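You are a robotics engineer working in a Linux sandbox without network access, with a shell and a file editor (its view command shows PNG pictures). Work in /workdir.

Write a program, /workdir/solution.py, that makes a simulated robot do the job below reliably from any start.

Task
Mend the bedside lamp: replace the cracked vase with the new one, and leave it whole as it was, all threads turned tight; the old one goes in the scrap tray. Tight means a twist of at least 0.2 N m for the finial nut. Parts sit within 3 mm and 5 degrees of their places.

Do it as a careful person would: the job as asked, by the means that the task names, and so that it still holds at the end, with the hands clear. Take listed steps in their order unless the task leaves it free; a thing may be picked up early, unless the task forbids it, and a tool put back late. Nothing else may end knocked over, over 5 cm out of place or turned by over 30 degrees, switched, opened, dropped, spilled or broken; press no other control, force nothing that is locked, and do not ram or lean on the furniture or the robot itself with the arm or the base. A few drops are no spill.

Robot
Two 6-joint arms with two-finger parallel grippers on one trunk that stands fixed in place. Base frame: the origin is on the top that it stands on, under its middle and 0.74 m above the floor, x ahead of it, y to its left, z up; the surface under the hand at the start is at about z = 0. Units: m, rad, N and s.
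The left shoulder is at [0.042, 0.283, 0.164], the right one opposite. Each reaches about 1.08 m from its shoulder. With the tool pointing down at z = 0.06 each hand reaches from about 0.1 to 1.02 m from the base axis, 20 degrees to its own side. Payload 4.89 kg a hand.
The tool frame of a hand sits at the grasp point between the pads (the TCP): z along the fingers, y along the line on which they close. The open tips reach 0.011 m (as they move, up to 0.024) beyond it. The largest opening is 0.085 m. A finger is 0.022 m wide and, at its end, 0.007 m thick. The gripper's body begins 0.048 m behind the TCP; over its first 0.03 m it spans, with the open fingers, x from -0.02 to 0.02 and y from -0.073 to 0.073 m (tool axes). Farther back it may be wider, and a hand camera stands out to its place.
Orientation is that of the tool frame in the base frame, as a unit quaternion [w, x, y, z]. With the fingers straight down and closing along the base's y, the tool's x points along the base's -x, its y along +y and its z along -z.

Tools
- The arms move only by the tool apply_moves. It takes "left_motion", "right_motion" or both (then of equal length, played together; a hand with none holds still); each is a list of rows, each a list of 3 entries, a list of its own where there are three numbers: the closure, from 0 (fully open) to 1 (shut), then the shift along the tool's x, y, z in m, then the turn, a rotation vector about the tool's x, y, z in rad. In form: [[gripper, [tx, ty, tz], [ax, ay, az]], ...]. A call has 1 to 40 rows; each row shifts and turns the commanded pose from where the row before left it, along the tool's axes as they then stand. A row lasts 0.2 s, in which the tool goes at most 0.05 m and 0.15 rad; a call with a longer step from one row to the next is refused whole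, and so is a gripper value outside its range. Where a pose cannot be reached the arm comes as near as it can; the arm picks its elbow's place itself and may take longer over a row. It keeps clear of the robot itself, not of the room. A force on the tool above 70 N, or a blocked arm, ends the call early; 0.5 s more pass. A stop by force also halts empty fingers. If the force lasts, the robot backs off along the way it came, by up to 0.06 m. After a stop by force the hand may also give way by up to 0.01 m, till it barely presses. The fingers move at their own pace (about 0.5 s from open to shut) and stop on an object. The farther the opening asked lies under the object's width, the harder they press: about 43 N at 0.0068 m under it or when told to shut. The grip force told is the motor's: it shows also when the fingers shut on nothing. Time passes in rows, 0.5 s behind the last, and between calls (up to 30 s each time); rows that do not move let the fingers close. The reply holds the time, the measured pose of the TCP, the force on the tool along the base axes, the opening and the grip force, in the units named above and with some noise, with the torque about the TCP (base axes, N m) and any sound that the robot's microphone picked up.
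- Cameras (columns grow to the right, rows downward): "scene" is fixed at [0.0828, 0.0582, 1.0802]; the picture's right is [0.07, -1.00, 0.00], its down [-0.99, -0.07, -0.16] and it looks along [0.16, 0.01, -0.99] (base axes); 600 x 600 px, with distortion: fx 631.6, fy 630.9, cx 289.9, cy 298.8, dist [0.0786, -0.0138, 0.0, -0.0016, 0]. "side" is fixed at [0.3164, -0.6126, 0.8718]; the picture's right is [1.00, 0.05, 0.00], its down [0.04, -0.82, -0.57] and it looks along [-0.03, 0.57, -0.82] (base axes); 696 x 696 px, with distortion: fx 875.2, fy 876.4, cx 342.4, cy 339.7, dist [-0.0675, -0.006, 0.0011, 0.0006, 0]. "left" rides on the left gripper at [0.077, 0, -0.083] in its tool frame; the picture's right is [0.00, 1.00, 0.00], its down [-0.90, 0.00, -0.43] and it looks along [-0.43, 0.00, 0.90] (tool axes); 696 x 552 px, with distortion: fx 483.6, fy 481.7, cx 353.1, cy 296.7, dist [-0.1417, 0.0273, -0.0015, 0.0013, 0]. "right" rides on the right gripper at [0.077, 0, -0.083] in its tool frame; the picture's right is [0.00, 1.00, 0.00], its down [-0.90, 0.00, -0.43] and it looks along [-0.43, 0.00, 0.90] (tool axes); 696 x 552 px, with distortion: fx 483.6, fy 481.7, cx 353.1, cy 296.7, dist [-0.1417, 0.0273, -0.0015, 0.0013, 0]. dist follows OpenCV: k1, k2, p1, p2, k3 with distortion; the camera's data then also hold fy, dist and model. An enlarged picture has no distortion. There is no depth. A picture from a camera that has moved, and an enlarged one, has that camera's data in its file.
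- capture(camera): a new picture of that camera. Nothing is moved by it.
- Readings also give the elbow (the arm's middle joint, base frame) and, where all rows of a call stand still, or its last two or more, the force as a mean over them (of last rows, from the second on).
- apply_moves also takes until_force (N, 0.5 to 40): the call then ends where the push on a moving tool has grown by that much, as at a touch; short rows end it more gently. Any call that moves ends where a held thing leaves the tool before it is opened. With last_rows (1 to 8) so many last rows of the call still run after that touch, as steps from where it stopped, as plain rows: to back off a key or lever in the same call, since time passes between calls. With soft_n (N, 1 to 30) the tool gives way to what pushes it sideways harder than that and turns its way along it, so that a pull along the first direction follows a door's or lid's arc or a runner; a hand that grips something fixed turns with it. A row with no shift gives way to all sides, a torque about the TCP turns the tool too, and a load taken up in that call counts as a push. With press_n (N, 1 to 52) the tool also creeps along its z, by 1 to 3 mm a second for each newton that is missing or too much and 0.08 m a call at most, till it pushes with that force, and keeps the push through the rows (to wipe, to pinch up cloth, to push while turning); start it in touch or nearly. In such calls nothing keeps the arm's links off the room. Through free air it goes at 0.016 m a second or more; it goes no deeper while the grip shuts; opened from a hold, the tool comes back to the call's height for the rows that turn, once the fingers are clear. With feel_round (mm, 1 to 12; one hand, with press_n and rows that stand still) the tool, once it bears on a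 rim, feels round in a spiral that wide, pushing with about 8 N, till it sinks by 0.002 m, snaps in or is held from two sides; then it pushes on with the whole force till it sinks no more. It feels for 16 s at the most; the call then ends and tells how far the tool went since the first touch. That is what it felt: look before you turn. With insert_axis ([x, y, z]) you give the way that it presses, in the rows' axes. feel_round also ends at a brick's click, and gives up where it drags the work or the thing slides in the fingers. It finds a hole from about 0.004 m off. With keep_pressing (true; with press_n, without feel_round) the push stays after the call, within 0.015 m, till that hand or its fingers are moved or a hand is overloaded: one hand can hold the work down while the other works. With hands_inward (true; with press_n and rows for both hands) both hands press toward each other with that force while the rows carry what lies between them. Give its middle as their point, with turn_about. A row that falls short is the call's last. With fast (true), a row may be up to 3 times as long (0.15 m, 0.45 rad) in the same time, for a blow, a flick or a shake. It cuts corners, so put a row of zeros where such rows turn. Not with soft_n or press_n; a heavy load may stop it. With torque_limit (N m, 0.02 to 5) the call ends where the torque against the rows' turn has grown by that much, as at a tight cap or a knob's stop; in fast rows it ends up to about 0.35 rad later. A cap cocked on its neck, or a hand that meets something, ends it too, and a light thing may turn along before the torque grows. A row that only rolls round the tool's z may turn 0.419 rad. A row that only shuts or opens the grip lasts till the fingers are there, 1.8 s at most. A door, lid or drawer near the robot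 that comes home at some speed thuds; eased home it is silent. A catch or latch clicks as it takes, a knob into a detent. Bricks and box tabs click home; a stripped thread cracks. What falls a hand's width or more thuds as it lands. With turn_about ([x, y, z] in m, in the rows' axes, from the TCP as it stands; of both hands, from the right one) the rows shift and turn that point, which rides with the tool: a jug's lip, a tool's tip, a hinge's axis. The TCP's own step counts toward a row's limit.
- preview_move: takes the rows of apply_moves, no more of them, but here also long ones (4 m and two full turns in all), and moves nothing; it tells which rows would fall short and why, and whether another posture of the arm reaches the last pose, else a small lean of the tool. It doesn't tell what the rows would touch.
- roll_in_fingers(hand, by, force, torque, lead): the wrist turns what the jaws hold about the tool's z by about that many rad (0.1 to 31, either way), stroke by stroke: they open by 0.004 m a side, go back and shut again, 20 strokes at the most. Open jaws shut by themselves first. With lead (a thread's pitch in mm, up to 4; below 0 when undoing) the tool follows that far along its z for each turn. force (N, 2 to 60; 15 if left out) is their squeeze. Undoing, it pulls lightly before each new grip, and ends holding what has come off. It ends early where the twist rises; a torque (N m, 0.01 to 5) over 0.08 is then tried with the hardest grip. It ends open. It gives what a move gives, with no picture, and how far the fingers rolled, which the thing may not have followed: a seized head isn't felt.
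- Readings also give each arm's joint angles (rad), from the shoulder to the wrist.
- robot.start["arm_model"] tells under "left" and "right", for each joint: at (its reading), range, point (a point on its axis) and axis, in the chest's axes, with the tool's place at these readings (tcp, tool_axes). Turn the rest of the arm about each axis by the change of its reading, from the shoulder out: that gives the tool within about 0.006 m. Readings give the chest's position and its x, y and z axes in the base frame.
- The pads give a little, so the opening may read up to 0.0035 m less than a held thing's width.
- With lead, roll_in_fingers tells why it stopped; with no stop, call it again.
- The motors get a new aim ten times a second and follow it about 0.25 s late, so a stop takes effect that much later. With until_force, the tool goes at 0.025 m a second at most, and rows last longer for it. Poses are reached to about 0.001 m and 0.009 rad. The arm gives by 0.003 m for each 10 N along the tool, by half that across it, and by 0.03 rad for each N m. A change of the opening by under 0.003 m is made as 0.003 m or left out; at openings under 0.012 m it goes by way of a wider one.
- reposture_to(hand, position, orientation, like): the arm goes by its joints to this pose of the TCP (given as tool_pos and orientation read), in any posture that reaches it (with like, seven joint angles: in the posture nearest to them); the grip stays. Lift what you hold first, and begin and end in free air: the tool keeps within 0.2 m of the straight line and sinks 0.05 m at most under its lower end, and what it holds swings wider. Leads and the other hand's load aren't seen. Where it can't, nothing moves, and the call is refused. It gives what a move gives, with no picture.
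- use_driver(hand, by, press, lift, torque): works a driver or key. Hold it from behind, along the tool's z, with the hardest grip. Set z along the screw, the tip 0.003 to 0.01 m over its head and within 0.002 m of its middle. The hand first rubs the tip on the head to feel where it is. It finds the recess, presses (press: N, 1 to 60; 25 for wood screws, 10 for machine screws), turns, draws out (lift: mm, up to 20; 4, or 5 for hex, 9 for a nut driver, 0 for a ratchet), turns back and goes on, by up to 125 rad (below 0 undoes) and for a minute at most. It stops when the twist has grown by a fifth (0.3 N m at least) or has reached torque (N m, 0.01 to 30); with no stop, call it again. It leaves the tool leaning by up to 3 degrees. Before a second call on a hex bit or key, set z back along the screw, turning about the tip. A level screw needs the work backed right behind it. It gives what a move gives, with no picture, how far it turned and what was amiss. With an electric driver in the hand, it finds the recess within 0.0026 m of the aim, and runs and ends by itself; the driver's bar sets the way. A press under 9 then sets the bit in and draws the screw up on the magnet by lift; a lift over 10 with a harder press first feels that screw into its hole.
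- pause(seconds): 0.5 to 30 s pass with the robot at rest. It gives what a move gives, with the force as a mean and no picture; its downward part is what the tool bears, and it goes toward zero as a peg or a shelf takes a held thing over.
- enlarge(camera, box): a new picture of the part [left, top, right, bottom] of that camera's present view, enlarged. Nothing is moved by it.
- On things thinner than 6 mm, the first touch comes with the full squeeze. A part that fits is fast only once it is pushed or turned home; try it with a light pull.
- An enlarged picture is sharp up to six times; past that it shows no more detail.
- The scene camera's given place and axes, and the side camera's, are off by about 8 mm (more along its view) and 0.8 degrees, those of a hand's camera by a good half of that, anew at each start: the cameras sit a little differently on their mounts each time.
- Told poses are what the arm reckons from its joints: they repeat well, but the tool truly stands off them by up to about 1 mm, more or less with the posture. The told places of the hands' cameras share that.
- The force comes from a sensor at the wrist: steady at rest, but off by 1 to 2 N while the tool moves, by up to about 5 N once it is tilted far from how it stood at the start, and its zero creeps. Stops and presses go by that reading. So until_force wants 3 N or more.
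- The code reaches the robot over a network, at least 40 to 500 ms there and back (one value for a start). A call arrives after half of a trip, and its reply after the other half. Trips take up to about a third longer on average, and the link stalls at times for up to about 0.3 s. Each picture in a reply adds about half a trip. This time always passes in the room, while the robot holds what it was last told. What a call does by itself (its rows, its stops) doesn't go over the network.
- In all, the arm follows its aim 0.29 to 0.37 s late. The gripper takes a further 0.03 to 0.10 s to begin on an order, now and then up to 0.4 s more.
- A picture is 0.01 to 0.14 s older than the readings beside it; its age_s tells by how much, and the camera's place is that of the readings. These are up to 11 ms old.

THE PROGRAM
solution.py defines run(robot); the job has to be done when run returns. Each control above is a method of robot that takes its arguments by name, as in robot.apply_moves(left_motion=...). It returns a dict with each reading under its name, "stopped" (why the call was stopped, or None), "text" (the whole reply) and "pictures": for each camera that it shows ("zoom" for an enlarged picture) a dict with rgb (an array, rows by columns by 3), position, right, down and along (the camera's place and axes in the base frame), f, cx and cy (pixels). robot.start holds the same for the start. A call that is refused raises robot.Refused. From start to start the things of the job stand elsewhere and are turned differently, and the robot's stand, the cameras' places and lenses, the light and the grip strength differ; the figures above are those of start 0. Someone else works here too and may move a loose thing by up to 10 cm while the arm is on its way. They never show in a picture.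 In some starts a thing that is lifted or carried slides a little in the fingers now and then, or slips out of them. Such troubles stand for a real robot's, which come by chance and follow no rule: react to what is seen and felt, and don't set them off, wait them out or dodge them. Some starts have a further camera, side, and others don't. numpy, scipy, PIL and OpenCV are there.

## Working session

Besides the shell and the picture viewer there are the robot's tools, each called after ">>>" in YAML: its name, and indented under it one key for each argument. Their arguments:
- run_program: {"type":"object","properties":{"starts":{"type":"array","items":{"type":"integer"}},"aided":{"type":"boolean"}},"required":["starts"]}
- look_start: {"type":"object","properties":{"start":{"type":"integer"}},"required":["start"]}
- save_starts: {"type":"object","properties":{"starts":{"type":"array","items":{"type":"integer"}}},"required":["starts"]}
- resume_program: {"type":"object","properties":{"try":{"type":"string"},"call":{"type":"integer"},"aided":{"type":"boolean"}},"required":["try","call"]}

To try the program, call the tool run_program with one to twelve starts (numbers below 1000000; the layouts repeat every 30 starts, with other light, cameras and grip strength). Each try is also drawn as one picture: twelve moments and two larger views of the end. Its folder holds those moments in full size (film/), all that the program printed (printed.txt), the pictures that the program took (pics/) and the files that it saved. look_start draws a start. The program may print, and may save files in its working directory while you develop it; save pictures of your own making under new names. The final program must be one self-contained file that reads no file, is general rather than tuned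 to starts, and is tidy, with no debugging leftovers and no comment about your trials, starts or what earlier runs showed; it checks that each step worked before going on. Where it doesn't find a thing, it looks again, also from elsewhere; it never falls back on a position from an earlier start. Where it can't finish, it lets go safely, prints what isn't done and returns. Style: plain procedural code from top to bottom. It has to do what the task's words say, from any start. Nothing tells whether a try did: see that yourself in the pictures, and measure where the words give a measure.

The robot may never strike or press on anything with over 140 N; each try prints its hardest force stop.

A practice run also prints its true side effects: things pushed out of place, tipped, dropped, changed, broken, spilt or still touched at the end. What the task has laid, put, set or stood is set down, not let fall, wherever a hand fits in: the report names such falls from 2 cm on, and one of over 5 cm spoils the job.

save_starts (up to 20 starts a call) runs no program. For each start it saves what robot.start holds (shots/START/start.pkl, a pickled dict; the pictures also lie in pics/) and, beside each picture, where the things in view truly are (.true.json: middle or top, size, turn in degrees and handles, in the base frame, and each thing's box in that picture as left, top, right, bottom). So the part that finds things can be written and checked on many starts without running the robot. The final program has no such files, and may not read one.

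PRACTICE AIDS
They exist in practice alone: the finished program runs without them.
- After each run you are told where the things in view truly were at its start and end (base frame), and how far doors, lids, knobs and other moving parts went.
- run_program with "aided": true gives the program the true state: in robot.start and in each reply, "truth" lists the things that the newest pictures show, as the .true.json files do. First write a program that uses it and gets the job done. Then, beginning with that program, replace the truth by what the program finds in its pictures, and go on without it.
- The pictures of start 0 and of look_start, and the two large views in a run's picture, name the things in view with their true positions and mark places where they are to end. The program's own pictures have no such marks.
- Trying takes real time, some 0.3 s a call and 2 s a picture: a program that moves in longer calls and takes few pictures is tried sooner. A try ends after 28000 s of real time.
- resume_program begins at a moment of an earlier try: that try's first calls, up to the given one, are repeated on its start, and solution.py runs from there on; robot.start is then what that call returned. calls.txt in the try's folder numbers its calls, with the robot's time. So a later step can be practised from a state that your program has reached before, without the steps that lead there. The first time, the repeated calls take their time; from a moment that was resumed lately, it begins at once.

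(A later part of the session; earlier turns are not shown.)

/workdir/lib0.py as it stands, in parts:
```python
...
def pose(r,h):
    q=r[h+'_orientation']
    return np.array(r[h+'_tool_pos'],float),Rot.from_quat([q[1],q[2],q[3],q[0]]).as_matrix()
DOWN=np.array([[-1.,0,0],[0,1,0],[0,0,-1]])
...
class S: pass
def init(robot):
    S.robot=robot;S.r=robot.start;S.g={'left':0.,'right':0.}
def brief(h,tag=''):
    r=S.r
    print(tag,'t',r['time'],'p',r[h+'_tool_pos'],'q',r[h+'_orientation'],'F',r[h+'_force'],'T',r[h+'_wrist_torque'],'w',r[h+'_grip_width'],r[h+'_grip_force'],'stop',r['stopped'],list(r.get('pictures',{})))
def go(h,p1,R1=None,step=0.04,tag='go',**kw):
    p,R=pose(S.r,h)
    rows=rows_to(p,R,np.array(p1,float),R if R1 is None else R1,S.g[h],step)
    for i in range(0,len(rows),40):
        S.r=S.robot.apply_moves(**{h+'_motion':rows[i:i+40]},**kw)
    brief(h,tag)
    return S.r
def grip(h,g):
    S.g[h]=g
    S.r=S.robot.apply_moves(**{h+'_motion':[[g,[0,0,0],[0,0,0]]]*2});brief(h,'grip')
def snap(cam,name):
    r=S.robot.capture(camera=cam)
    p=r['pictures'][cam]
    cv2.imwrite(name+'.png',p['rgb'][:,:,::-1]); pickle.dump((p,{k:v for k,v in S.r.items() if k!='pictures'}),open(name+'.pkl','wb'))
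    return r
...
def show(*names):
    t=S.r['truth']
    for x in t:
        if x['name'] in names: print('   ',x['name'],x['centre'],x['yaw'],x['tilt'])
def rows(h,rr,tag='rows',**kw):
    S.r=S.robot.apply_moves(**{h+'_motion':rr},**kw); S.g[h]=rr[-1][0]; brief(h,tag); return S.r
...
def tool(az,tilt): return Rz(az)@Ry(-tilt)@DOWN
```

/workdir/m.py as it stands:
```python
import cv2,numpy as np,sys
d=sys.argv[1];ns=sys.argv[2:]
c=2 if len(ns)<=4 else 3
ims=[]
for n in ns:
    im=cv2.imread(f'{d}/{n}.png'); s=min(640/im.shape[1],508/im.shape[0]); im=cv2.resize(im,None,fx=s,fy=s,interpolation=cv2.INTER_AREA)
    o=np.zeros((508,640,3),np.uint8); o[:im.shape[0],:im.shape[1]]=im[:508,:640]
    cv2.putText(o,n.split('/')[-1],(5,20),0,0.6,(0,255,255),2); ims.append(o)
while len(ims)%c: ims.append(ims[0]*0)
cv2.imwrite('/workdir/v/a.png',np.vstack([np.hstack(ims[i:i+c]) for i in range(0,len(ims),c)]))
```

```bash
cd /workdir; head -62 runs/006_start0/printed.txt | cut -c1-260; python3 m.py runs/006_start0 fin2 sh1 sh3 di1 di4 ca0 ca2 ca3 ca5s
```

```text
go t 88.6 p [0.3006, -0.4004, 0.0355] q [-0.001, -0.48, 0.877, 0.002] F [-0.1, -0.4, -0.2] T [0.07, -0.04, 0.0] w 0.0268 42.5 stop None []
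    TEXT: ["right hand out of reach, approached as far as the arm can: row 1 (row 1: the arm would meet the robot's body; short by 0.021 m and 0.0 rad)", "right joints allow a turn about the tool's z of: [4.538, -1.571]"]
    finial nut [0.3, -0.4, 0.027] -116.0 0
lower t 89.7 p [0.3006, -0.4004, 0.0355] q [-0.001, -0.48, 0.877, 0.002] F [-0.4, -0.4, -0.5] T [0.06, -0.08, 0.0] w 0.0268 41.9 stop None []
    TEXT: ["right hand out of reach, approached as far as the arm can: row 1 (row 1: the arm would meet the robot's body; short by 0.004 m and 0.0 rad)", "right joints allow a turn about the tool's z of: [4.538, -1.571]"]
    finial nut [0.3, -0.4, 0.027] -116.0 0
grip t 91.1 p [0.3006, -0.4004, 0.0355] q [-0.001, -0.476, 0.879, 0.002] F [-0.1, -0.5, 0.8] T [0.07, -0.03, -0.01] w 0.0601 0.2 stop None []
    finial nut [0.309, -0.404, 0.015] -113.0 0
go t 92.1 p [0.2997, -0.4006, 0.0598] q [-0.001, -0.476, 0.879, 0.002] F [0.2, -0.2, -0.1] T [0.06, 0.03, -0.02] w 0.0601 0.1 stop None []
go t 94.3 p [0.3003, -0.3895, 0.04] q [-0.208, 0.678, -0.674, -0.207] F [0.0, -0.5, -0.2] T [0.06, -0.04, 0.0] w 0.0601 0.1 stop None []
go t 97.1 p [0.3005, -0.3999, 0.28] q [0.208, -0.675, 0.677, 0.206] F [0.0, -0.4, 0.1] T [0.06, -0.02, 0.01] w 0.0601 0.1 stop None []
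go t 100.3 p [0.3221, 0.05, 0.2614] q [-0.001, 0.709, -0.705, 0.001] F [0.1, -0.1, 0.2] T [0.03, -0.02, 0.0] w 0.0601 0.2 stop None []
  fix t 101.3 p [0.3253, 0.05, 0.2603] q [0.002, 0.709, -0.705, -0.003] F [0.1, -0.2, 0.0] T [0.01, 0.0, -0.01] w 0.0601 0.0 stop None []
grip t 102.8 p [0.3253, 0.05, 0.2603] q [0.002, 0.709, -0.705, -0.003] F [0.3, -0.2, 0.5] T [0.01, 0.04, -0.01] w 0.0341 0.0 stop None []
go t 103.8 p [0.3252, 0.0499, 0.2315] q [0.001, -0.706, 0.708, 0.0] F [0.2, -0.1, 0.4] T [0.02, 0.02, 0.01] w 0.0341 0.1 stop None []
lower t 105.7 p [0.3253, 0.0502, 0.2203] q [0.001, -0.706, 0.708, 0.001] F [0.3, -0.9, 2.0] T [0.12, 0.04, 0.0] w 0.0341 0.0 stop stopped in row 5 (right hand): the force on the tool changed by as much as was asked; the commanded pose now lies on the row's lin
    TEXT: ["right joints allow a turn about the tool's z of: [3.665, -2.269]", "stopped in row 5 (right hand): the force on the tool changed by as much as was asked; the commanded pose now lies on the row's line, as far along as the tool got"]
    pleated bedside shade [0.325, 0.05, 0.161] -90.0 0
go t 106.7 p [0.3251, 0.05, 0.2222] q [0.001, -0.706, 0.708, 0.0] F [0.3, -0.2, 0.5] T [0.02, 0.03, -0.01] w 0.0341 0.0 stop None []
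grip t 108.4 p [0.3251, 0.05, 0.2223] q [0.001, -0.706, 0.708, 0.0] F [-0.2, -0.6, 0.6] T [0.07, -0.05, -0.02] w 0.0209 42.9 stop None []
go t 109.6 p [0.3251, 0.0501, 0.2318] q [0.001, -0.706, 0.708, 0.0] F [-0.2, -0.2, -0.9] T [0.03, -0.04, -0.02] w 0.0209 43.4 stop None []
    pleated bedside shade [0.325, 0.05, 0.17] -90.0 0
go t 110.7 p [0.3251, 0.0497, 0.2605] q [0.001, -0.706, 0.708, 0.0] F [0.3, -0.1, -0.9] T [0.01, 0.01, -0.01] w 0.0209 42.6 stop None []
go t 112.3 p [0.325, 0.0504, 0.3506] q [0.001, -0.706, 0.708, 0.0] F [0.5, -0.6, -0.5] T [0.09, 0.06, -0.03] w 0.0209 43.3 stop None []
    pleated bedside shade [0.325, 0.05, 0.289] -90.0 0
go t 116.0 p [0.5002, -0.4203, 0.3502] q [0.001, -0.706, 0.708, 0.0] F [-0.2, 0.4, -0.4] T [-0.08, -0.02, -0.02] w 0.0209 43.2 stop None []
    pleated bedside shade [0.5, -0.42, 0.289] -90.0 0
go t 118.0 p [0.4995, -0.419, 0.1194] q [0.001, -0.706, 0.708, 0.0] F [0.1, -0.1, -0.3] T [0.02, -0.02, 0.01] w 0.0209 42.5 stop None []
  fix t 119.1 p [0.5007, -0.4203, 0.1191] q [0.001, -0.706, 0.708, 0.0] F [0.3, -0.5, -0.4] T [0.07, 0.0, 0.0] w 0.0209 42.9 stop None []
lower t 120.7 p [0.5008, -0.4202, 0.1092] q [0.001, -0.706, 0.708, 0.0] F [0.2, -0.5, 0.2] T [0.08, -0.03, 0.01] w 0.0209 42.8 stop stopped in row 5 (right hand): the force on the tool changed by as much as was asked; the commanded pose now lies on the row's l
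    TEXT: ["right joints allow a turn about the tool's z of: [4.887, -1.047]", "stopped in row 5 (right hand): the force on the tool changed by as much as was asked; the commanded pose now lies on the row's line, as far along as the tool got"]
    pleated bedside shade [0.501, -0.42, 0.048] -90.0 0
grip t 122.1 p [0.5007, -0.4202, 0.1092] q [0.001, -0.706, 0.708, 0.0] F [-0.1, -0.3, 0.6] T [0.05, -0.03, 0.0] w 0.0341 0.0 stop None []
    pleated bedside shade [0.501, -0.42, 0.048] -90.0 0
go t 123.4 p [0.4998, -0.4202, 0.1499] q [0.002, -0.706, 0.708, -0.001] F [0.6, 0.2, -0.1] T [-0.03, 0.06, -0.01] w 0.0343 0.1 stop None []
grip t 125.0 p [0.4998, -0.4202, 0.1499] q [0.001, -0.706, 0.708, 0.0] F [0.8, 0.3, -0.2] T [-0.04, 0.09, 0.0] w 0.0851 0.1 stop None []
go t 126.9 p [0.4997, -0.4201, 0.2806] q [0.002, -0.706, 0.708, -0.001] F [0.1, -0.1, 0.0] T [0.01, -0.01, -0.02] w 0.0851 0.0 stop None []
go t 130.3 p [0.3256, 0.0507, 0.2589] q [0.001, -0.706, 0.708, -0.001] F [0.2, -0.2, 0.2] T [0.07, 0.01, 0.0] w 0.0851 0.1 stop None []
  fix t 131.3 p [0.3257, 0.0492, 0.2604] q [-0.002, -0.706, 0.708, 0.003] F [0.6, 0.2, -0.1] T [-0.02, 0.08, 0.0] w 0.0851 0.0 stop None []
go t 133.6 p [0.3011, 0.0037, 0.2333] q [0.26, -0.5, 0.811, 0.157] F [0.8, -0.5, 0.5] T [0.03, 0.11, 0.08] w 0.0851 0.0 stop None []
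go t 135.3 p [0.3245, 0.0503, 0.1598] q [0.26, -0.499, 0.811, 0.16] F [-0.1, -0.8, 0.4] T [0.06, -0.03, 0.05] w 0.0851 0.0 stop None []
  fix t 136.3 p [0.3255, 0.0501, 0.16] q [0.261, -0.496, 0.813, 0.16] F [0.2, -0.7, 0.3] T [0.06, 0.02, 0.07] w 0.0851 0.1 stop None []
grip t 138.2 p [0.3256, 0.0496, 0.161] q [0.261, -0.496, 0.813, 0.16] F [-0.6, -1.5, 3.8] T [0.08, 0.13, 0.07] w 0.0473 42.3 stop None []
go t 139.7 p [0.325, 0.05, 0.1795] q [0.261, -0.496, 0.813, 0.16] F [0.2, -0.7, -0.5] T [0.09, 0.02, 0.04] w 0.0473 42.3 stop None []
    opal diffuser [0.325, 0.05, 0.176] -90.0 0
go t 141.5 p [0.3252, 0.05, 0.2744] q [0.261, -0.496, 0.813, 0.16] F [0.0, -0.7, -0.6] T [0.09, 0.01, 0.0] w 0.0473 42.5 stop None []
    opal diffuser [0.325, 0.051, 0.271] -90.0 0
go t 143.8 p [0.2003, -0.1501, 0.275] q [0.261, -0.496, 0.813, 0.16] F [-0.3, -0.5, -0.4] T [0.06, -0.03, 0.01] w 0.0473 42.2 stop None []
go t 145.2 p [0.2004, -0.1503, 0.1666] q [0.262, -0.496, 0.812, 0.16] F [0.1, -0.8, -0.2] T [0.05, 0.04, 0.05] w 0.0473 42.6 stop None []
  fix t 146.2 p [0.2005, -0.1504, 0.1664] q [0.261, -0.496, 0.813, 0.16] F [0.5, -0.9, -0.1] T [0.06, 0.06, 0.07] w 0.0473 42.8 stop None []
lower t 147.2 p [0.2005, -0.1504, 0.1664] q [0.261, -0.496, 0.813, 0.16] F [0.2, -0.8, -0.2] T [0.06, 0.03, 0.05] w 0.0473 42.3 stop None []
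    TEXT: ["right hand out of reach, approached as far as the arm can: row 1 (row 1: the arm would meet the robot's body; short by 0.004 m and 0.0 rad)", "right joints allow a turn about the tool's z of: [0.0, -2.094]"]
    opal diffuser [0.201, -0.15, 0.163] -89.0 0
grip t 148.7 p [0.2005, -0.1504, 0.1664] q [0.261, -0.496, 0.813, 0.16] F [0.5, -0.9, 0.2] T [0.08, 0.05, 0.08] w 0.0847 0.0 stop None []
    opal diffuser [0.145, -0.218, 0.023] 136.0 90
go t 149.9 p [0.2005, -0.1504, 0.1664] q [0.261, -0.496, 0.813, 0.16] F [0.2, -0.8, 0.3] T [0.06, 0.03, 0.05] w 0.0847 0.0 stop None []
go t 152.4 p [0.3084, 0.0196, 0.1775] q [0.26, -0.497, 0.812, 0.16] F [0.0, -0.9, 0.4] T [0.06, 0.0, 0.03] w 0.0847 0.1 stop None []
  fix t 153.5 p [0.3091, 0.0187, 0.1794] q [0.259, -0.497, 0.812, 0.16] F [0.1, -1.0, 0.5] T [0.08, 0.02, 0.06] w 0.0847 0.0 stop None []
go t 154.9 p [0.322, 0.0445, 0.1356] q [0.259, -0.497, 0.813, 0.159] F [0.0, -0.6, 0.8] T [0.02, 0.01, 0.04] w 0.0847 0.0 stop None []
grip t 156.8 p [0.3221, 0.0442, 0.1358] q [0.261, -0.499, 0.811, 0.16] F [-0.1, -0.6, 3.2] T [0.06, -0.06, 0.02] w 0.0411 42.7 stop None []
go t 158.3 p [0.3216, 0.0438, 0.1546] q [0.258, -0.499, 0.811, 0.16] F [-1.2, -2.3, -1.0] T [0.04, 0.09, 0.05] w 0.0407 39.9 stop None []
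    brass vase cap [0.325, 0.051, 0.135] -86.0 1
```

View /workdir/v/a.png

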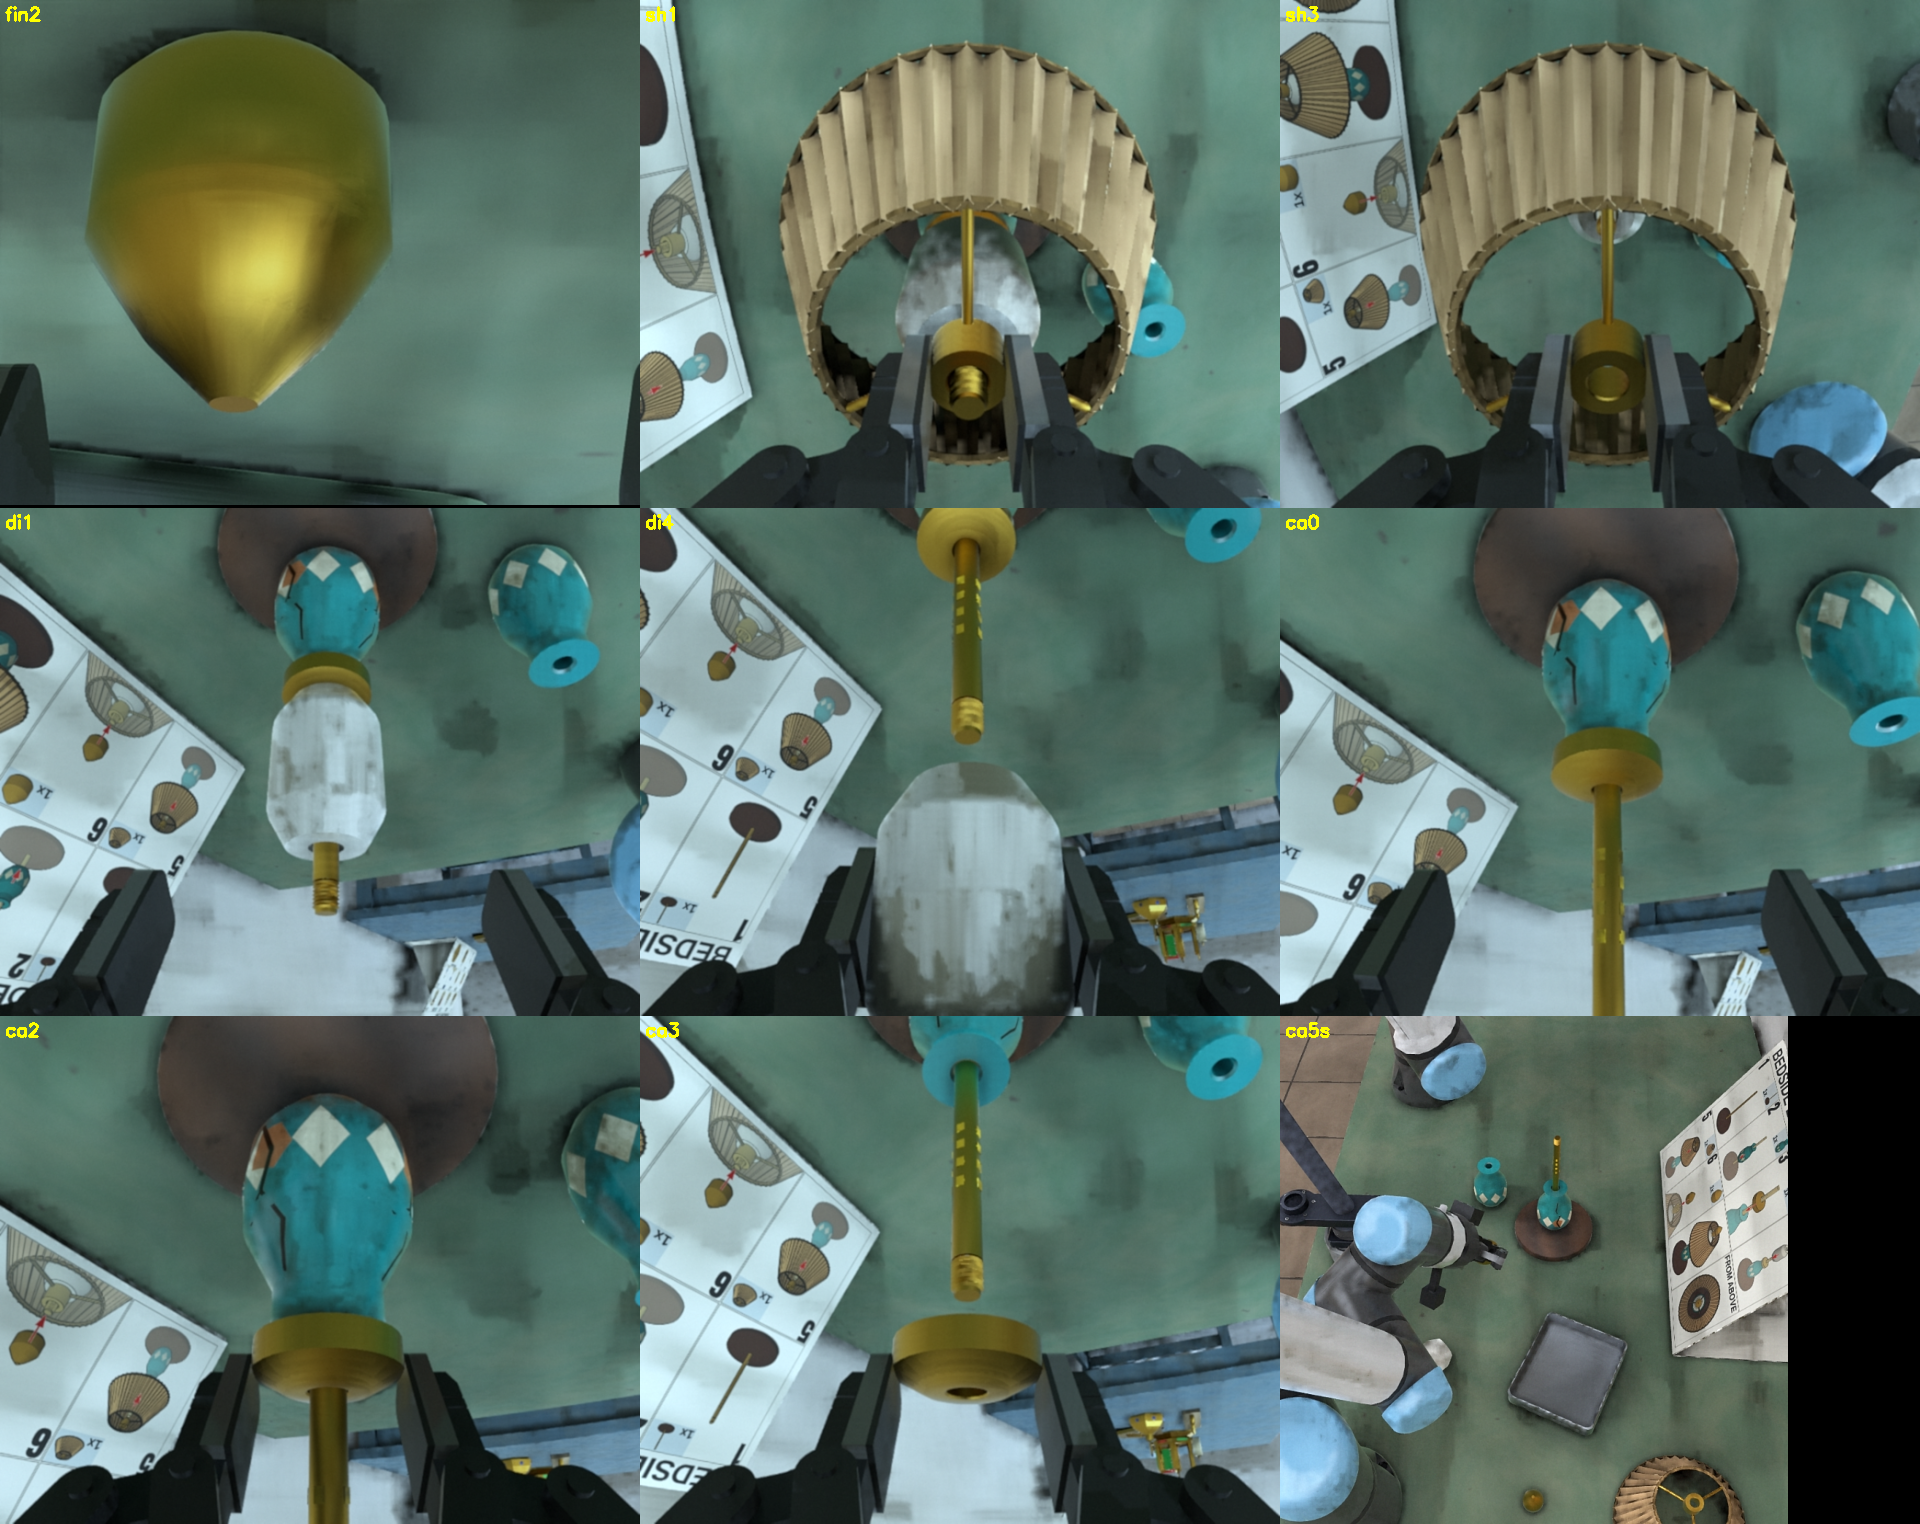

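```bash
cd /workdir; head -3 runs/006_start0/calls.txt; tail -3 runs/006_start0/calls.txt; cat lib0.py > solution.py; cat >> solution.py <<'E'
import time
def prev(h,poses):
    p,R=pose(S.r,h); rr=[]
    for p1,R1 in poses:
        p1=np.array(p1,float)
        rr.append([0.,(R.T@(p1-p)).tolist(),Rot.from_matrix(R.T@R1).as_rotvec().tolist()]); p,R=p1,R1
    return S.robot.preview_move(**{h+'_motion':rr})
def run(robot):
    init(robot)
    h='right'
    go('left',[0.3,0.55,0.45],DOWN)
    go(h,[0.4,-0.15,0.35],tool(1.0,0))
    r=prev(h,[([0.2,-0.15,0.3],tool(1.1,.62)),([0.2,-0.15,0.03],tool(1.1,.62))]); print({k:v for k,v in r.items() if k!='truth'})
    r=prev(h,[([0.4,-0.15,0.3],tool(1.1,.62)),([0.4,-0.15,0.03],tool(1.1,.62))]); print({k:v for k,v in r.items() if k!='truth'})
    t0=time.time(); out={}
    for az,tilt,z in [(1.0,0,0.025),(0.8,.62,0.025),(1.57,.62,0.025),(2.3,.62,0.025)]:
        print('az',az,'tilt',tilt)
        for x in np.arange(0.6,0.0,-0.08):
            line=''
            for y in np.arange(0.32,-0.65,-0.08):
                R=tool(az,tilt)
                r=prev(h,[([x,y,0.3],R),([x,y,z],R)]); out[az,tilt,round(x,2),round(y,2)]=r['text']
                line+=' X' if 'short' in r['text'] else ' .'
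            print('%.2f'%x,line)
    print(time.time()-t0); pickle.dump(out,open('prev.pkl','wb'))
E
```

```text
1 2.0 s apply_moves
2 4.1 s apply_moves
3 5.9 s apply_moves
107 168.3 s capture
108 169.7 s apply_moves
109 169.8 s capture
```

>>> run_program:
  starts: [0]

```text
start 0: the program ran to its end; ended at 64 s after 420 calls; force stops 0; side effects: none; picture: runs/007_start0/film.png
truly, at the start (base frame, m): new vase middle [0.213, 0.116, 0.043], turned 1.0 degrees; brass vase cap middle [0.325, 0.05, 0.116], turned -90.0 degrees; opal diffuser middle [0.325, 0.05, 0.158], turned -90.0 degrees; pleated bedside shade middle [0.325, 0.05, 0.161], turned -90.0 degrees; finial nut middle [0.325, 0.05, 0.224], turned -90.0 degrees; cracked vase middle [0.325, 0.05, 0.067], turned -90.0 degrees; old scrap top [0.353, -0.22, 0.004], turned -113.0 degrees; leaflet middle [0.611, 0.026, 0.133], turned -92.0 degrees; weighted lamp foot middle [0.325, 0.05, 0.109], turned -90.0 degrees
truly, at the end (base frame, m): new vase middle [0.213, 0.116, 0.043], turned 1.0 degrees; brass vase cap middle [0.325, 0.05, 0.116], turned -90.0 degrees; opal diffuser middle [0.325, 0.05, 0.158], turned -90.0 degrees; pleated bedside shade middle [0.325, 0.05, 0.161], turned -90.0 degrees; finial nut middle [0.325, 0.05, 0.224], turned -90.0 degrees; cracked vase middle [0.325, 0.05, 0.067], turned -90.0 degrees; old scrap top [0.353, -0.22, 0.004], turned -113.0 degrees; scrap tray middle [0.353, -0.22, 0.015], turned -113.0 degrees; leaflet middle [0.611, 0.026, 0.133], turned -92.0 degrees; weighted lamp foot middle [0.325, 0.05, 0.109], turned -90.0 degrees
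go t 2.6 p [0.3002, 0.5503, 0.449] q [0.001, -0.002, 1.0, 0.0] F [0.8, -0.2, -0.3] T [0.03, 0.09, 0.01] w 0.0851 0.1 stop None []
go t 5.1 p [0.3997, -0.1505, 0.3502] q [-0.002, -0.479, 0.878, 0.001] F [-0.1, -0.2, 0.5] T [0.01, -0.03, 0.0] w 0.0851 0.1 stop None []
{'stopped': None, 'text': "right hand would fall short: row 2 (row 2: the arm would meet the robot's body; short by 0.135 m and 0.0 rad; no clear posture reaches the last pose from here; it does with the tool turned by [-0.227, -0.052, -0.105] rad about the base axes)", 'right hand would fall short': "row 2 (row 2: the arm would meet the robot's body; short by 0.135 m and 0.0 rad; no clear posture reaches the last pose from here; it does with the tool turned by [-0.227, -0.052, -0.105] rad about the base axes)", 'pictures': {}}
{'stopped': None, 'text': 'every row is in reach', 'every row is in reach': '', 'pictures': {}}
az 1.0 tilt 0
0.60  X X . . . . . . . . . . .
0.52  X . . . . . . . . . . . .
0.44  . . . . . . . . . . . . .
0.36  . . . . . . . . . . . . .
0.28  X X . . . . . . X X X . .
0.20  X X X . . . . X X X X X .
0.12  X X X X . . . X X X X X X
0.04  X X X X X X . X X X X X X
az 0.8 tilt 0.62
0.60  . . . . . . . . . . . . .
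0.52  . . . . . . . . . . . . .
0.44  . . . . . . . . . . . . .
0.36  . . . . . . X X X X . . .
0.28  X X . . . . X X X X X . .
0.20  X X X . . X X X X X X X .
0.12  X X X X X X X X X X X X X
0.04  X X X X X X X X X X X X X
az 1.57 tilt 0.62
0.60  . . . . . . . . . . . . .
0.52  . . . . . . . . . . . . .
0.44  . . . . . . . . . . . . .
0.36  . . . . . . . . . . . . .
0.28  X . . . . . X X X X . . .
0.20  X X . . . X X X X X X X X
0.12  X X X . . X X X X X X X X
0.04  X X X X X X X X X X X X X
az 2.3 tilt 0.62
0.60  X . . . . . . . . . . . .
0.52  . . . . . . . . . . . . .
0.44  . . . . . . . . . . . . X
0.36  . . . . . . . . . . . X X
0.28  X . . . . . . . . . X X X
0.20  X X . . . . . X X X X X X
0.12  X X . . . . X X X X X X X
0.04  X X X X X X X X X X X X X
65.17110991477966
```

```bash
cd /workdir; cat >> lib0.py <<'E'
def goto(h,p,R=None,**k):
    go(h,p,R,**k)
    pm,Rm=pose(S.r,h)
    if np.linalg.norm(pm-p)>0.0006: go(h,p,R,tag='  fix')
def extra():
    print('    TEXT:',[l[:200] for l in S.r['text'].split('\n') if not l.startswith(('left_','right_','chest','time','right joints','stopped in row'))])
def lower(h,d,f=4,**kw):
    p,R=pose(S.r,h); n=int(np.ceil(d/0.005))
    rows(h,[[S.g[h],(R.T@[0,0,-d/n]).tolist(),Z]]*n,'lower',until_force=f,**kw); extra()
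E
sed -i "s/'stop',r\['stopped'\],list(r.get('pictures',{}))/'stop',(r['stopped'] or '')[:60]/" lib0.py
cat lib0.py > solution.py; cat >> solution.py <<'E'
def run(robot):
    init(robot)
    h='right'
    L=np.array([0.325,0.05,0])
    az=1.57; R=tool(az,0.7); ap=R[:,2]
    go(h,[0.25,-0.08,0.2])
    c=L+[0,0,0.024+0.032]-0.010*ap
    goto(h,c-0.09*ap,R);snap(h,'v0')
    goto(h,c,R);snap(h,'v1')
    grip(h,1.0);snap(h,'v2')
    go(h,c+[0,0,0.02],R,step=0.01);show('cracked vase')
    go(h,c+[0,0,0.1],R,step=0.02);show('cracked vase')
    go(h,c+[0,0,0.205],R,step=0.02);show('cracked vase');snap(h,'v3')
    u=np.array([np.cos(az),np.sin(az),0]); v=np.array([-u[1],u[0],0])
    for off in [(0,0),(0.001,0),(0.002,0),(0.003,0),(0.004,0),(0,0.002),(0,0.003),(-0.002,0)]:
        print('OFF',off)
        goto(h,c+[0,0,0.202]+off[0]*u+off[1]*v,R)
        lower(h,0.03);show('cracked vase','weighted lamp foot')
        p,_=pose(S.r,h);go(h,[p[0],p[1],c[2]+0.202],R,step=0.02)
    T=np.array([0.353,-0.22,0.004-0.024])-L
    go(h,c+T+[0,0,0.22]);goto(h,c+T+[0,0,0.01]);lower(h,0.02);show('cracked vase');snap('side','v4s')
    grip(h,0);go(h,c+T-0.09*ap);show('cracked vase');snap(h,'v4')
    go(h,c+T+[0,0,0.2])
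    c=L+[0,0,0.06]-0.01*ap
    goto(h,c-0.09*ap,R);snap(h,'f0')
    goto(h,c,R);grip(h,1.0)
    for k in range(4): go(h,c+[0,0,0.003*(k+1)],R);show('weighted lamp foot')
    go(h,c,R);grip(h,0);show('weighted lamp foot')
    go(h,c-0.09*ap,R)
E
```

```text
(no output)
```

>>> resume_program:
  try: "runs/006_start0"
  call: 109
  aided: true

```text
start 0: the program ran to its end; ended at 246 s after 63 calls; force stops 0; side effects: none; picture: runs/008_start0/film.png
truly, at the start (base frame, m): new vase middle [0.213, 0.116, 0.043], turned 1.0 degrees; brass vase cap middle [0.325, 0.05, 0.116], turned -90.0 degrees; opal diffuser middle [0.325, 0.05, 0.158], turned -90.0 degrees; pleated bedside shade middle [0.325, 0.05, 0.161], turned -90.0 degrees; finial nut middle [0.325, 0.05, 0.224], turned -90.0 degrees; cracked vase middle [0.325, 0.05, 0.067], turned -90.0 degrees; old scrap top [0.353, -0.22, 0.004], turned -113.0 degrees; leaflet middle [0.611, 0.026, 0.133], turned -92.0 degrees; weighted lamp foot middle [0.325, 0.05, 0.109], turned -90.0 degrees
truly, at the end (base frame, m): new vase middle [0.213, 0.116, 0.043], turned 1.0 degrees; brass vase cap middle [0.217, -0.052, 0.007], turned -79.0 degrees; opal diffuser middle [0.145, -0.217, 0.023], turned 136.0 degrees; pleated bedside shade middle [0.501, -0.42, 0.048], turned -90.0 degrees; finial nut middle [0.309, -0.404, 0.015], turned -113.0 degrees; cracked vase middle [0.354, -0.221, 0.047], turned -90.0 degrees; weighted lamp foot middle [0.325, 0.05, 0.109], turned -90.0 degrees; scrap tray middle [0.353, -0.22, 0.015], turned -113.0 degrees; leaflet middle [0.611, 0.026, 0.133], turned -92.0 degrees
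 F [-0.2, -0.1, 1.6] T [-0.03, -0.12, -0.07] w 0.0539 42.4 stop stopped in row 4 (right hand): the force on the tool changed
    TEXT: []
    cracked vase [0.354, -0.22, 0.047] -90.0 1
grip t 226.0 p [0.3538, -0.2262, 0.0432] q [0.245, -0.663, 0.664, 0.243] F [-0.3, -0.3, 0.9] T [-0.05, -0.06, -0.02] w 0.0851 0.1 stop 
go t 227.4 p [0.3522, -0.2844, 0.1126] q [0.246, -0.663, 0.665, 0.243] F [-0.2, -0.1, 0.3] T [-0.04, -0.03, -0.02] w 0.0851 0.2 stop 
    cracked vase [0.354, -0.221, 0.047] -90.0 0
go t 229.5 p [0.3529, -0.2254, 0.2438] q [0.244, -0.663, 0.665, 0.243] F [-0.6, -0.3, 0.5] T [0.0, -0.1, -0.07] w 0.0851 0.0 stop 
go t 231.8 p [0.3256, -0.0152, 0.136] q [0.242, -0.664, 0.665, 0.242] F [0.0, -0.4, 0.3] T [0.02, -0.03, 0.02] w 0.0851 0.1 stop 
  fix t 232.9 p [0.3245, -0.0141, 0.137] q [0.242, -0.664, 0.665, 0.242] F [0.0, -0.3, -0.1] T [0.06, -0.04, 0.01] w 0.0851 0.0 stop 
go t 234.6 p [0.3253, 0.0435, 0.0668] q [0.242, -0.664, 0.665, 0.241] F [-0.6, -0.8, 0.3] T [0.06, -0.08, -0.01] w 0.0851 0.0 stop 
  fix t 235.6 p [0.3249, 0.0436, 0.0679] q [0.244, -0.663, 0.664, 0.245] F [-0.1, -0.5, 0.3] T [0.02, -0.03, 0.02] w 0.0851 0.2 stop 
grip t 237.4 p [0.3249, 0.0431, 0.0679] q [0.245, -0.663, 0.664, 0.244] F [-0.4, -3.7, 2.0] T [-0.01, 0.03, -0.02] w 0.0099 42.8 stop 
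go t 238.4 p [0.3249, 0.0434, 0.068] q [0.24, -0.664, 0.666, 0.239] F [1.0, -3.3, -8.1] T [-0.05, -0.03, -0.01] w 0.0099 42.7 stop 
    weighted lamp foot [0.325, 0.05, 0.109] -90.0 0
go t 239.5 p [0.3249, 0.0449, 0.0712] q [-0.242, 0.665, -0.662, -0.245] F [-0.2, -0.2, -17.3] T [-0.15, -0.04, -0.03] w 0.0099 42.6 stop 
    weighted lamp foot [0.325, 0.051, 0.113] -90.0 1
go t 240.5 p [0.3257, 0.0424, 0.081] q [0.242, -0.663, 0.665, 0.243] F [-0.5, -0.7, -17.5] T [-0.08, -0.06, -0.05] w 0.0099 42.8 stop 
    weighted lamp foot [0.325, 0.048, 0.122] -90.0 1
go t 241.5 p [0.3243, 0.0433, 0.0803] q [0.246, -0.663, 0.664, 0.242] F [-0.2, -0.6, -17.4] T [-0.07, -0.08, -0.02] w 0.0099 43.1 stop 
    weighted lamp foot [0.324, 0.049, 0.122] -90.0 1
go t 242.6 p [0.3257, 0.0439, 0.0681] q [-0.24, 0.666, -0.663, -0.243] F [0.0, -0.3, -17.2] T [-0.09, -0.1, 0.0] w 0.0099 42.9 stop 
grip t 244.4 p [0.3255, 0.0444, 0.0679] q [0.244, -0.663, 0.665, 0.242] F [0.1, -0.6, 0.4] T [0.02, -0.02, 0.01] w 0.0851 0.1 stop 
    weighted lamp foot [0.325, 0.05, 0.109] -90.0 0
go t 245.8 p [0.3255, -0.0146, 0.1366] q [-0.24, 0.665, -0.664, -0.244] F [-0.2, -0.1, 0.1] T [0.02, -0.04, 0.0] w 0.0851 0.0 stop
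```

```bash
cd /workdir; head -72 runs/008_start0/printed.txt | grep -v TEXT| cut -c1-150 | sed 's/q \[[^]]*\]//'; python3 m.py runs/008_start0 v0 v2 v3 v4s v4 f0
```

```text
go t 171.2 p [0.2492, -0.0797, 0.1994]  F [0.1, -0.9, 0.4] T [0.07, 0.03, 0.04] w 0.0851 0.1 stop 
go t 172.8 p [0.3258, -0.0141, 0.133]  F [0.1, -0.6, 0.3] T [0.04, -0.03, 0.03] w 0.0851 0.1 stop 
  fix t 173.8 p [0.3246, -0.0151, 0.1326]  F [0.0, -0.3, 0.1] T [0.01, -0.02, 0.0] w 0.0851 0.1 stop 
go t 175.5 p [0.3251, 0.0435, 0.0632]  F [-0.2, -0.6, 0.4] T [0.04, -0.07, 0.01] w 0.0851 0.1 stop 
grip t 177.4 p [0.325, 0.044, 0.0635]  F [-0.8, -0.6, 0.4] T [0.05, -0.11, -0.04] w 0.0539 42.5 stop 
go t 179.0 p [0.3253, 0.0434, 0.0832]  F [-0.2, -0.3, -1.6] T [0.01, -0.04, 0.0] w 0.0539 42.6 stop 
    cracked vase [0.325, 0.049, 0.086] -90.0 0
go t 180.9 p [0.3247, 0.0438, 0.1637]  F [0.0, -0.4, -1.7] T [0.01, -0.02, 0.0] w 0.0539 42.9 stop 
    cracked vase [0.325, 0.05, 0.167] -90.0 0
go t 182.9 p [0.3244, 0.0431, 0.2687]  F [-0.1, -0.7, -1.6] T [0.05, -0.05, -0.01] w 0.0539 42.6 stop 
    cracked vase [0.324, 0.049, 0.272] -90.0 0
OFF (0, 0)
go t 184.2 p [0.3248, 0.0436, 0.2661]  F [-0.1, 0.0, -1.5] T [-0.02, -0.05, 0.02] w 0.0539 42.9 stop 
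lower t 186.2 p [0.3246, 0.0441, 0.2356]  F [-0.2, -0.2, -0.9] T [-0.09, -0.06, -0.01] w 0.0539 42.5 stop 
    cracked vase [0.325, 0.05, 0.239] -90.0 0
    weighted lamp foot [0.325, 0.05, 0.109] -90.0 0
go t 187.5 p [0.3245, 0.0441, 0.266]  F [-0.4, -0.2, -1.8] T [0.04, -0.04, 0.01] w 0.0539 42.3 stop 
OFF (0.001, 0)
go t 188.6 p [0.3251, 0.0439, 0.2652]  F [-0.2, -0.4, -1.6] T [0.03, -0.05, -0.01] w 0.0539 42.7 stop 
  fix t 189.6 p [0.3247, 0.0451, 0.2662]  F [0.2, -0.5, -1.6] T [0.05, 0.0, 0.03] w 0.0539 42.4 stop 
lower t 191.1 p [0.325, 0.0451, 0.2551]  F [0.1, -0.3, -1.7] T [0.03, -0.02, -0.01] w 0.0539 42.5 stop stopped in row 4 
    cracked vase [0.325, 0.051, 0.258] -90.0 1
    weighted lamp foot [0.325, 0.05, 0.109] -90.0 0
go t 192.2 p [0.3253, 0.0452, 0.2663]  F [-0.2, -0.5, -1.9] T [0.06, -0.05, 0.0] w 0.0539 42.4 stop 
OFF (0.002, 0)
go t 193.2 p [0.3244, 0.0453, 0.2662]  F [-0.4, -0.2, -1.9] T [0.04, -0.06, -0.04] w 0.0539 42.3 stop 
  fix t 194.2 p [0.3256, 0.0454, 0.2651]  F [0.1, 0.2, -1.8] T [0.01, -0.01, 0.0] w 0.0539 42.8 stop 
lower t 195.7 p [0.3251, 0.0456, 0.2564]  F [-0.1, -0.4, -1.4] T [0.02, -0.05, -0.01] w 0.0539 42.3 stop stopped in row
    cracked vase [0.325, 0.052, 0.259] -90.0 1
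    weighted lamp foot [0.325, 0.05, 0.109] -90.0 0
go t 196.7 p [0.3249, 0.0455, 0.2655]  F [-0.2, -0.4, -1.7] T [0.05, -0.04, -0.01] w 0.0539 42.4 stop 
OFF (0.003, 0)
go t 197.8 p [0.3253, 0.0468, 0.2661]  F [0.0, -0.1, -1.9] T [0.02, -0.05, 0.0] w 0.0539 43.0 stop 
lower t 199.2 p [0.3251, 0.0466, 0.2567]  F [-0.2, -0.3, -1.2] T [-0.01, -0.08, 0.01] w 0.0539 42.9 stop stopped in r
    cracked vase [0.325, 0.053, 0.26] -90.0 2
    weighted lamp foot [0.325, 0.05, 0.109] -90.0 0
go t 200.3 p [0.325, 0.0468, 0.2659]  F [0.0, -0.4, -1.3] T [-0.01, -0.05, 0.0] w 0.0539 42.8 stop 
OFF (0.004, 0)
go t 201.3 p [0.3249, 0.047, 0.2654]  F [0.1, -0.1, -1.4] T [0.0, -0.03, 0.01] w 0.0539 42.6 stop 
  fix t 202.3 p [0.3262, 0.048, 0.2661]  F [-0.4, -0.3, -1.9] T [0.04, -0.07, -0.02] w 0.0539 42.6 stop 
lower t 203.8 p [0.3261, 0.0485, 0.2572]  F [0.2, 0.4, 1.2] T [0.01, -0.04, 0.01] w 0.0539 42.5 stop stopped in row 4 (
    cracked vase [0.326, 0.055, 0.261] -90.0 2
    weighted lamp foot [0.325, 0.05, 0.109] -90.0 0
go t 204.9 p [0.326, 0.048, 0.266]  F [-0.4, -0.1, -1.8] T [0.01, -0.09, -0.01] w 0.0539 42.3 stop 
OFF (0, 0.002)
go t 205.9 p [0.3229, 0.0435, 0.2655]  F [0.1, -0.3, -1.4] T [0.02, -0.02, 0.02] w 0.0539 41.9 stop 
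lower t 207.4 p [0.323, 0.0438, 0.2569]  F [1.0, 0.8, -0.9] T [0.1, -0.05, 0.02] w 0.0539 42.4 stop stopped in row 4 (ri
    cracked vase [0.323, 0.05, 0.26] -90.0 2
    weighted lamp foot [0.325, 0.05, 0.109] -90.0 0
go t 208.4 p [0.3228, 0.0435, 0.266]  F [-0.2, -0.5, -1.4] T [0.02, -0.05, -0.02] w 0.0539 42.8 stop 
OFF (0, 0.003)
go t 209.4 p [0.3217, 0.0436, 0.2651]  F [-0.2, -0.8, -1.2] T [0.04, -0.05, -0.02] w 0.0539 42.7 stop 
  fix t 210.5 p [0.3216, 0.0442, 0.2659]  F [-0.4, -0.6, -1.6] T [0.06, -0.08, -0.03] w 0.0539 42.6 stop 
lower t 211.9 p [0.3218, 0.0437, 0.2578]  F [0.1, 0.5, 1.5] T [0.08, -0.06, 0.02] w 0.0539 42.0 stop stopped in row 4
    cracked vase [0.322, 0.05, 0.261] -90.0 2
    weighted lamp foot [0.325, 0.05, 0.109] -90.0 0
go t 212.9 p [0.3216, 0.0437, 0.2656]  F [-0.2, -0.1, -1.7] T [0.01, -0.05, -0.01] w 0.0539 42.7 stop 
OFF (-0.002, 0)
go t 214.0 p [0.326, 0.0413, 0.2655]  F [-0.3, -0.4, -1.8] T [0.04, -0.04, -0.03] w 0.0539 42.5 stop 
  fix t 215.0 p [0.325, 0.0423, 0.2659]  F [-0.6, -0.2, -1.7] T [0.02, -0.08, -0.07] w 0.0539 42.5 stop 
lower t 216.5 p [0.3248, 0.0418, 0.2579]  F [-0.1, -0.2, 1.4] T [0.05, -0.07, 0.01] w 0.0539 42.7 stop stopped in row
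    cracked vase [0.325, 0.048, 0.261] -90.0 2
    weighted lamp foot [0.325, 0.05, 0.109] -90.0 0
go t 217.5 p [0.325, 0.0417, 0.2654]  F [-0.4, -0.4, -1.8] T [0.02, -0.07, -0.03] w 0.0539 42.6 stop 
```

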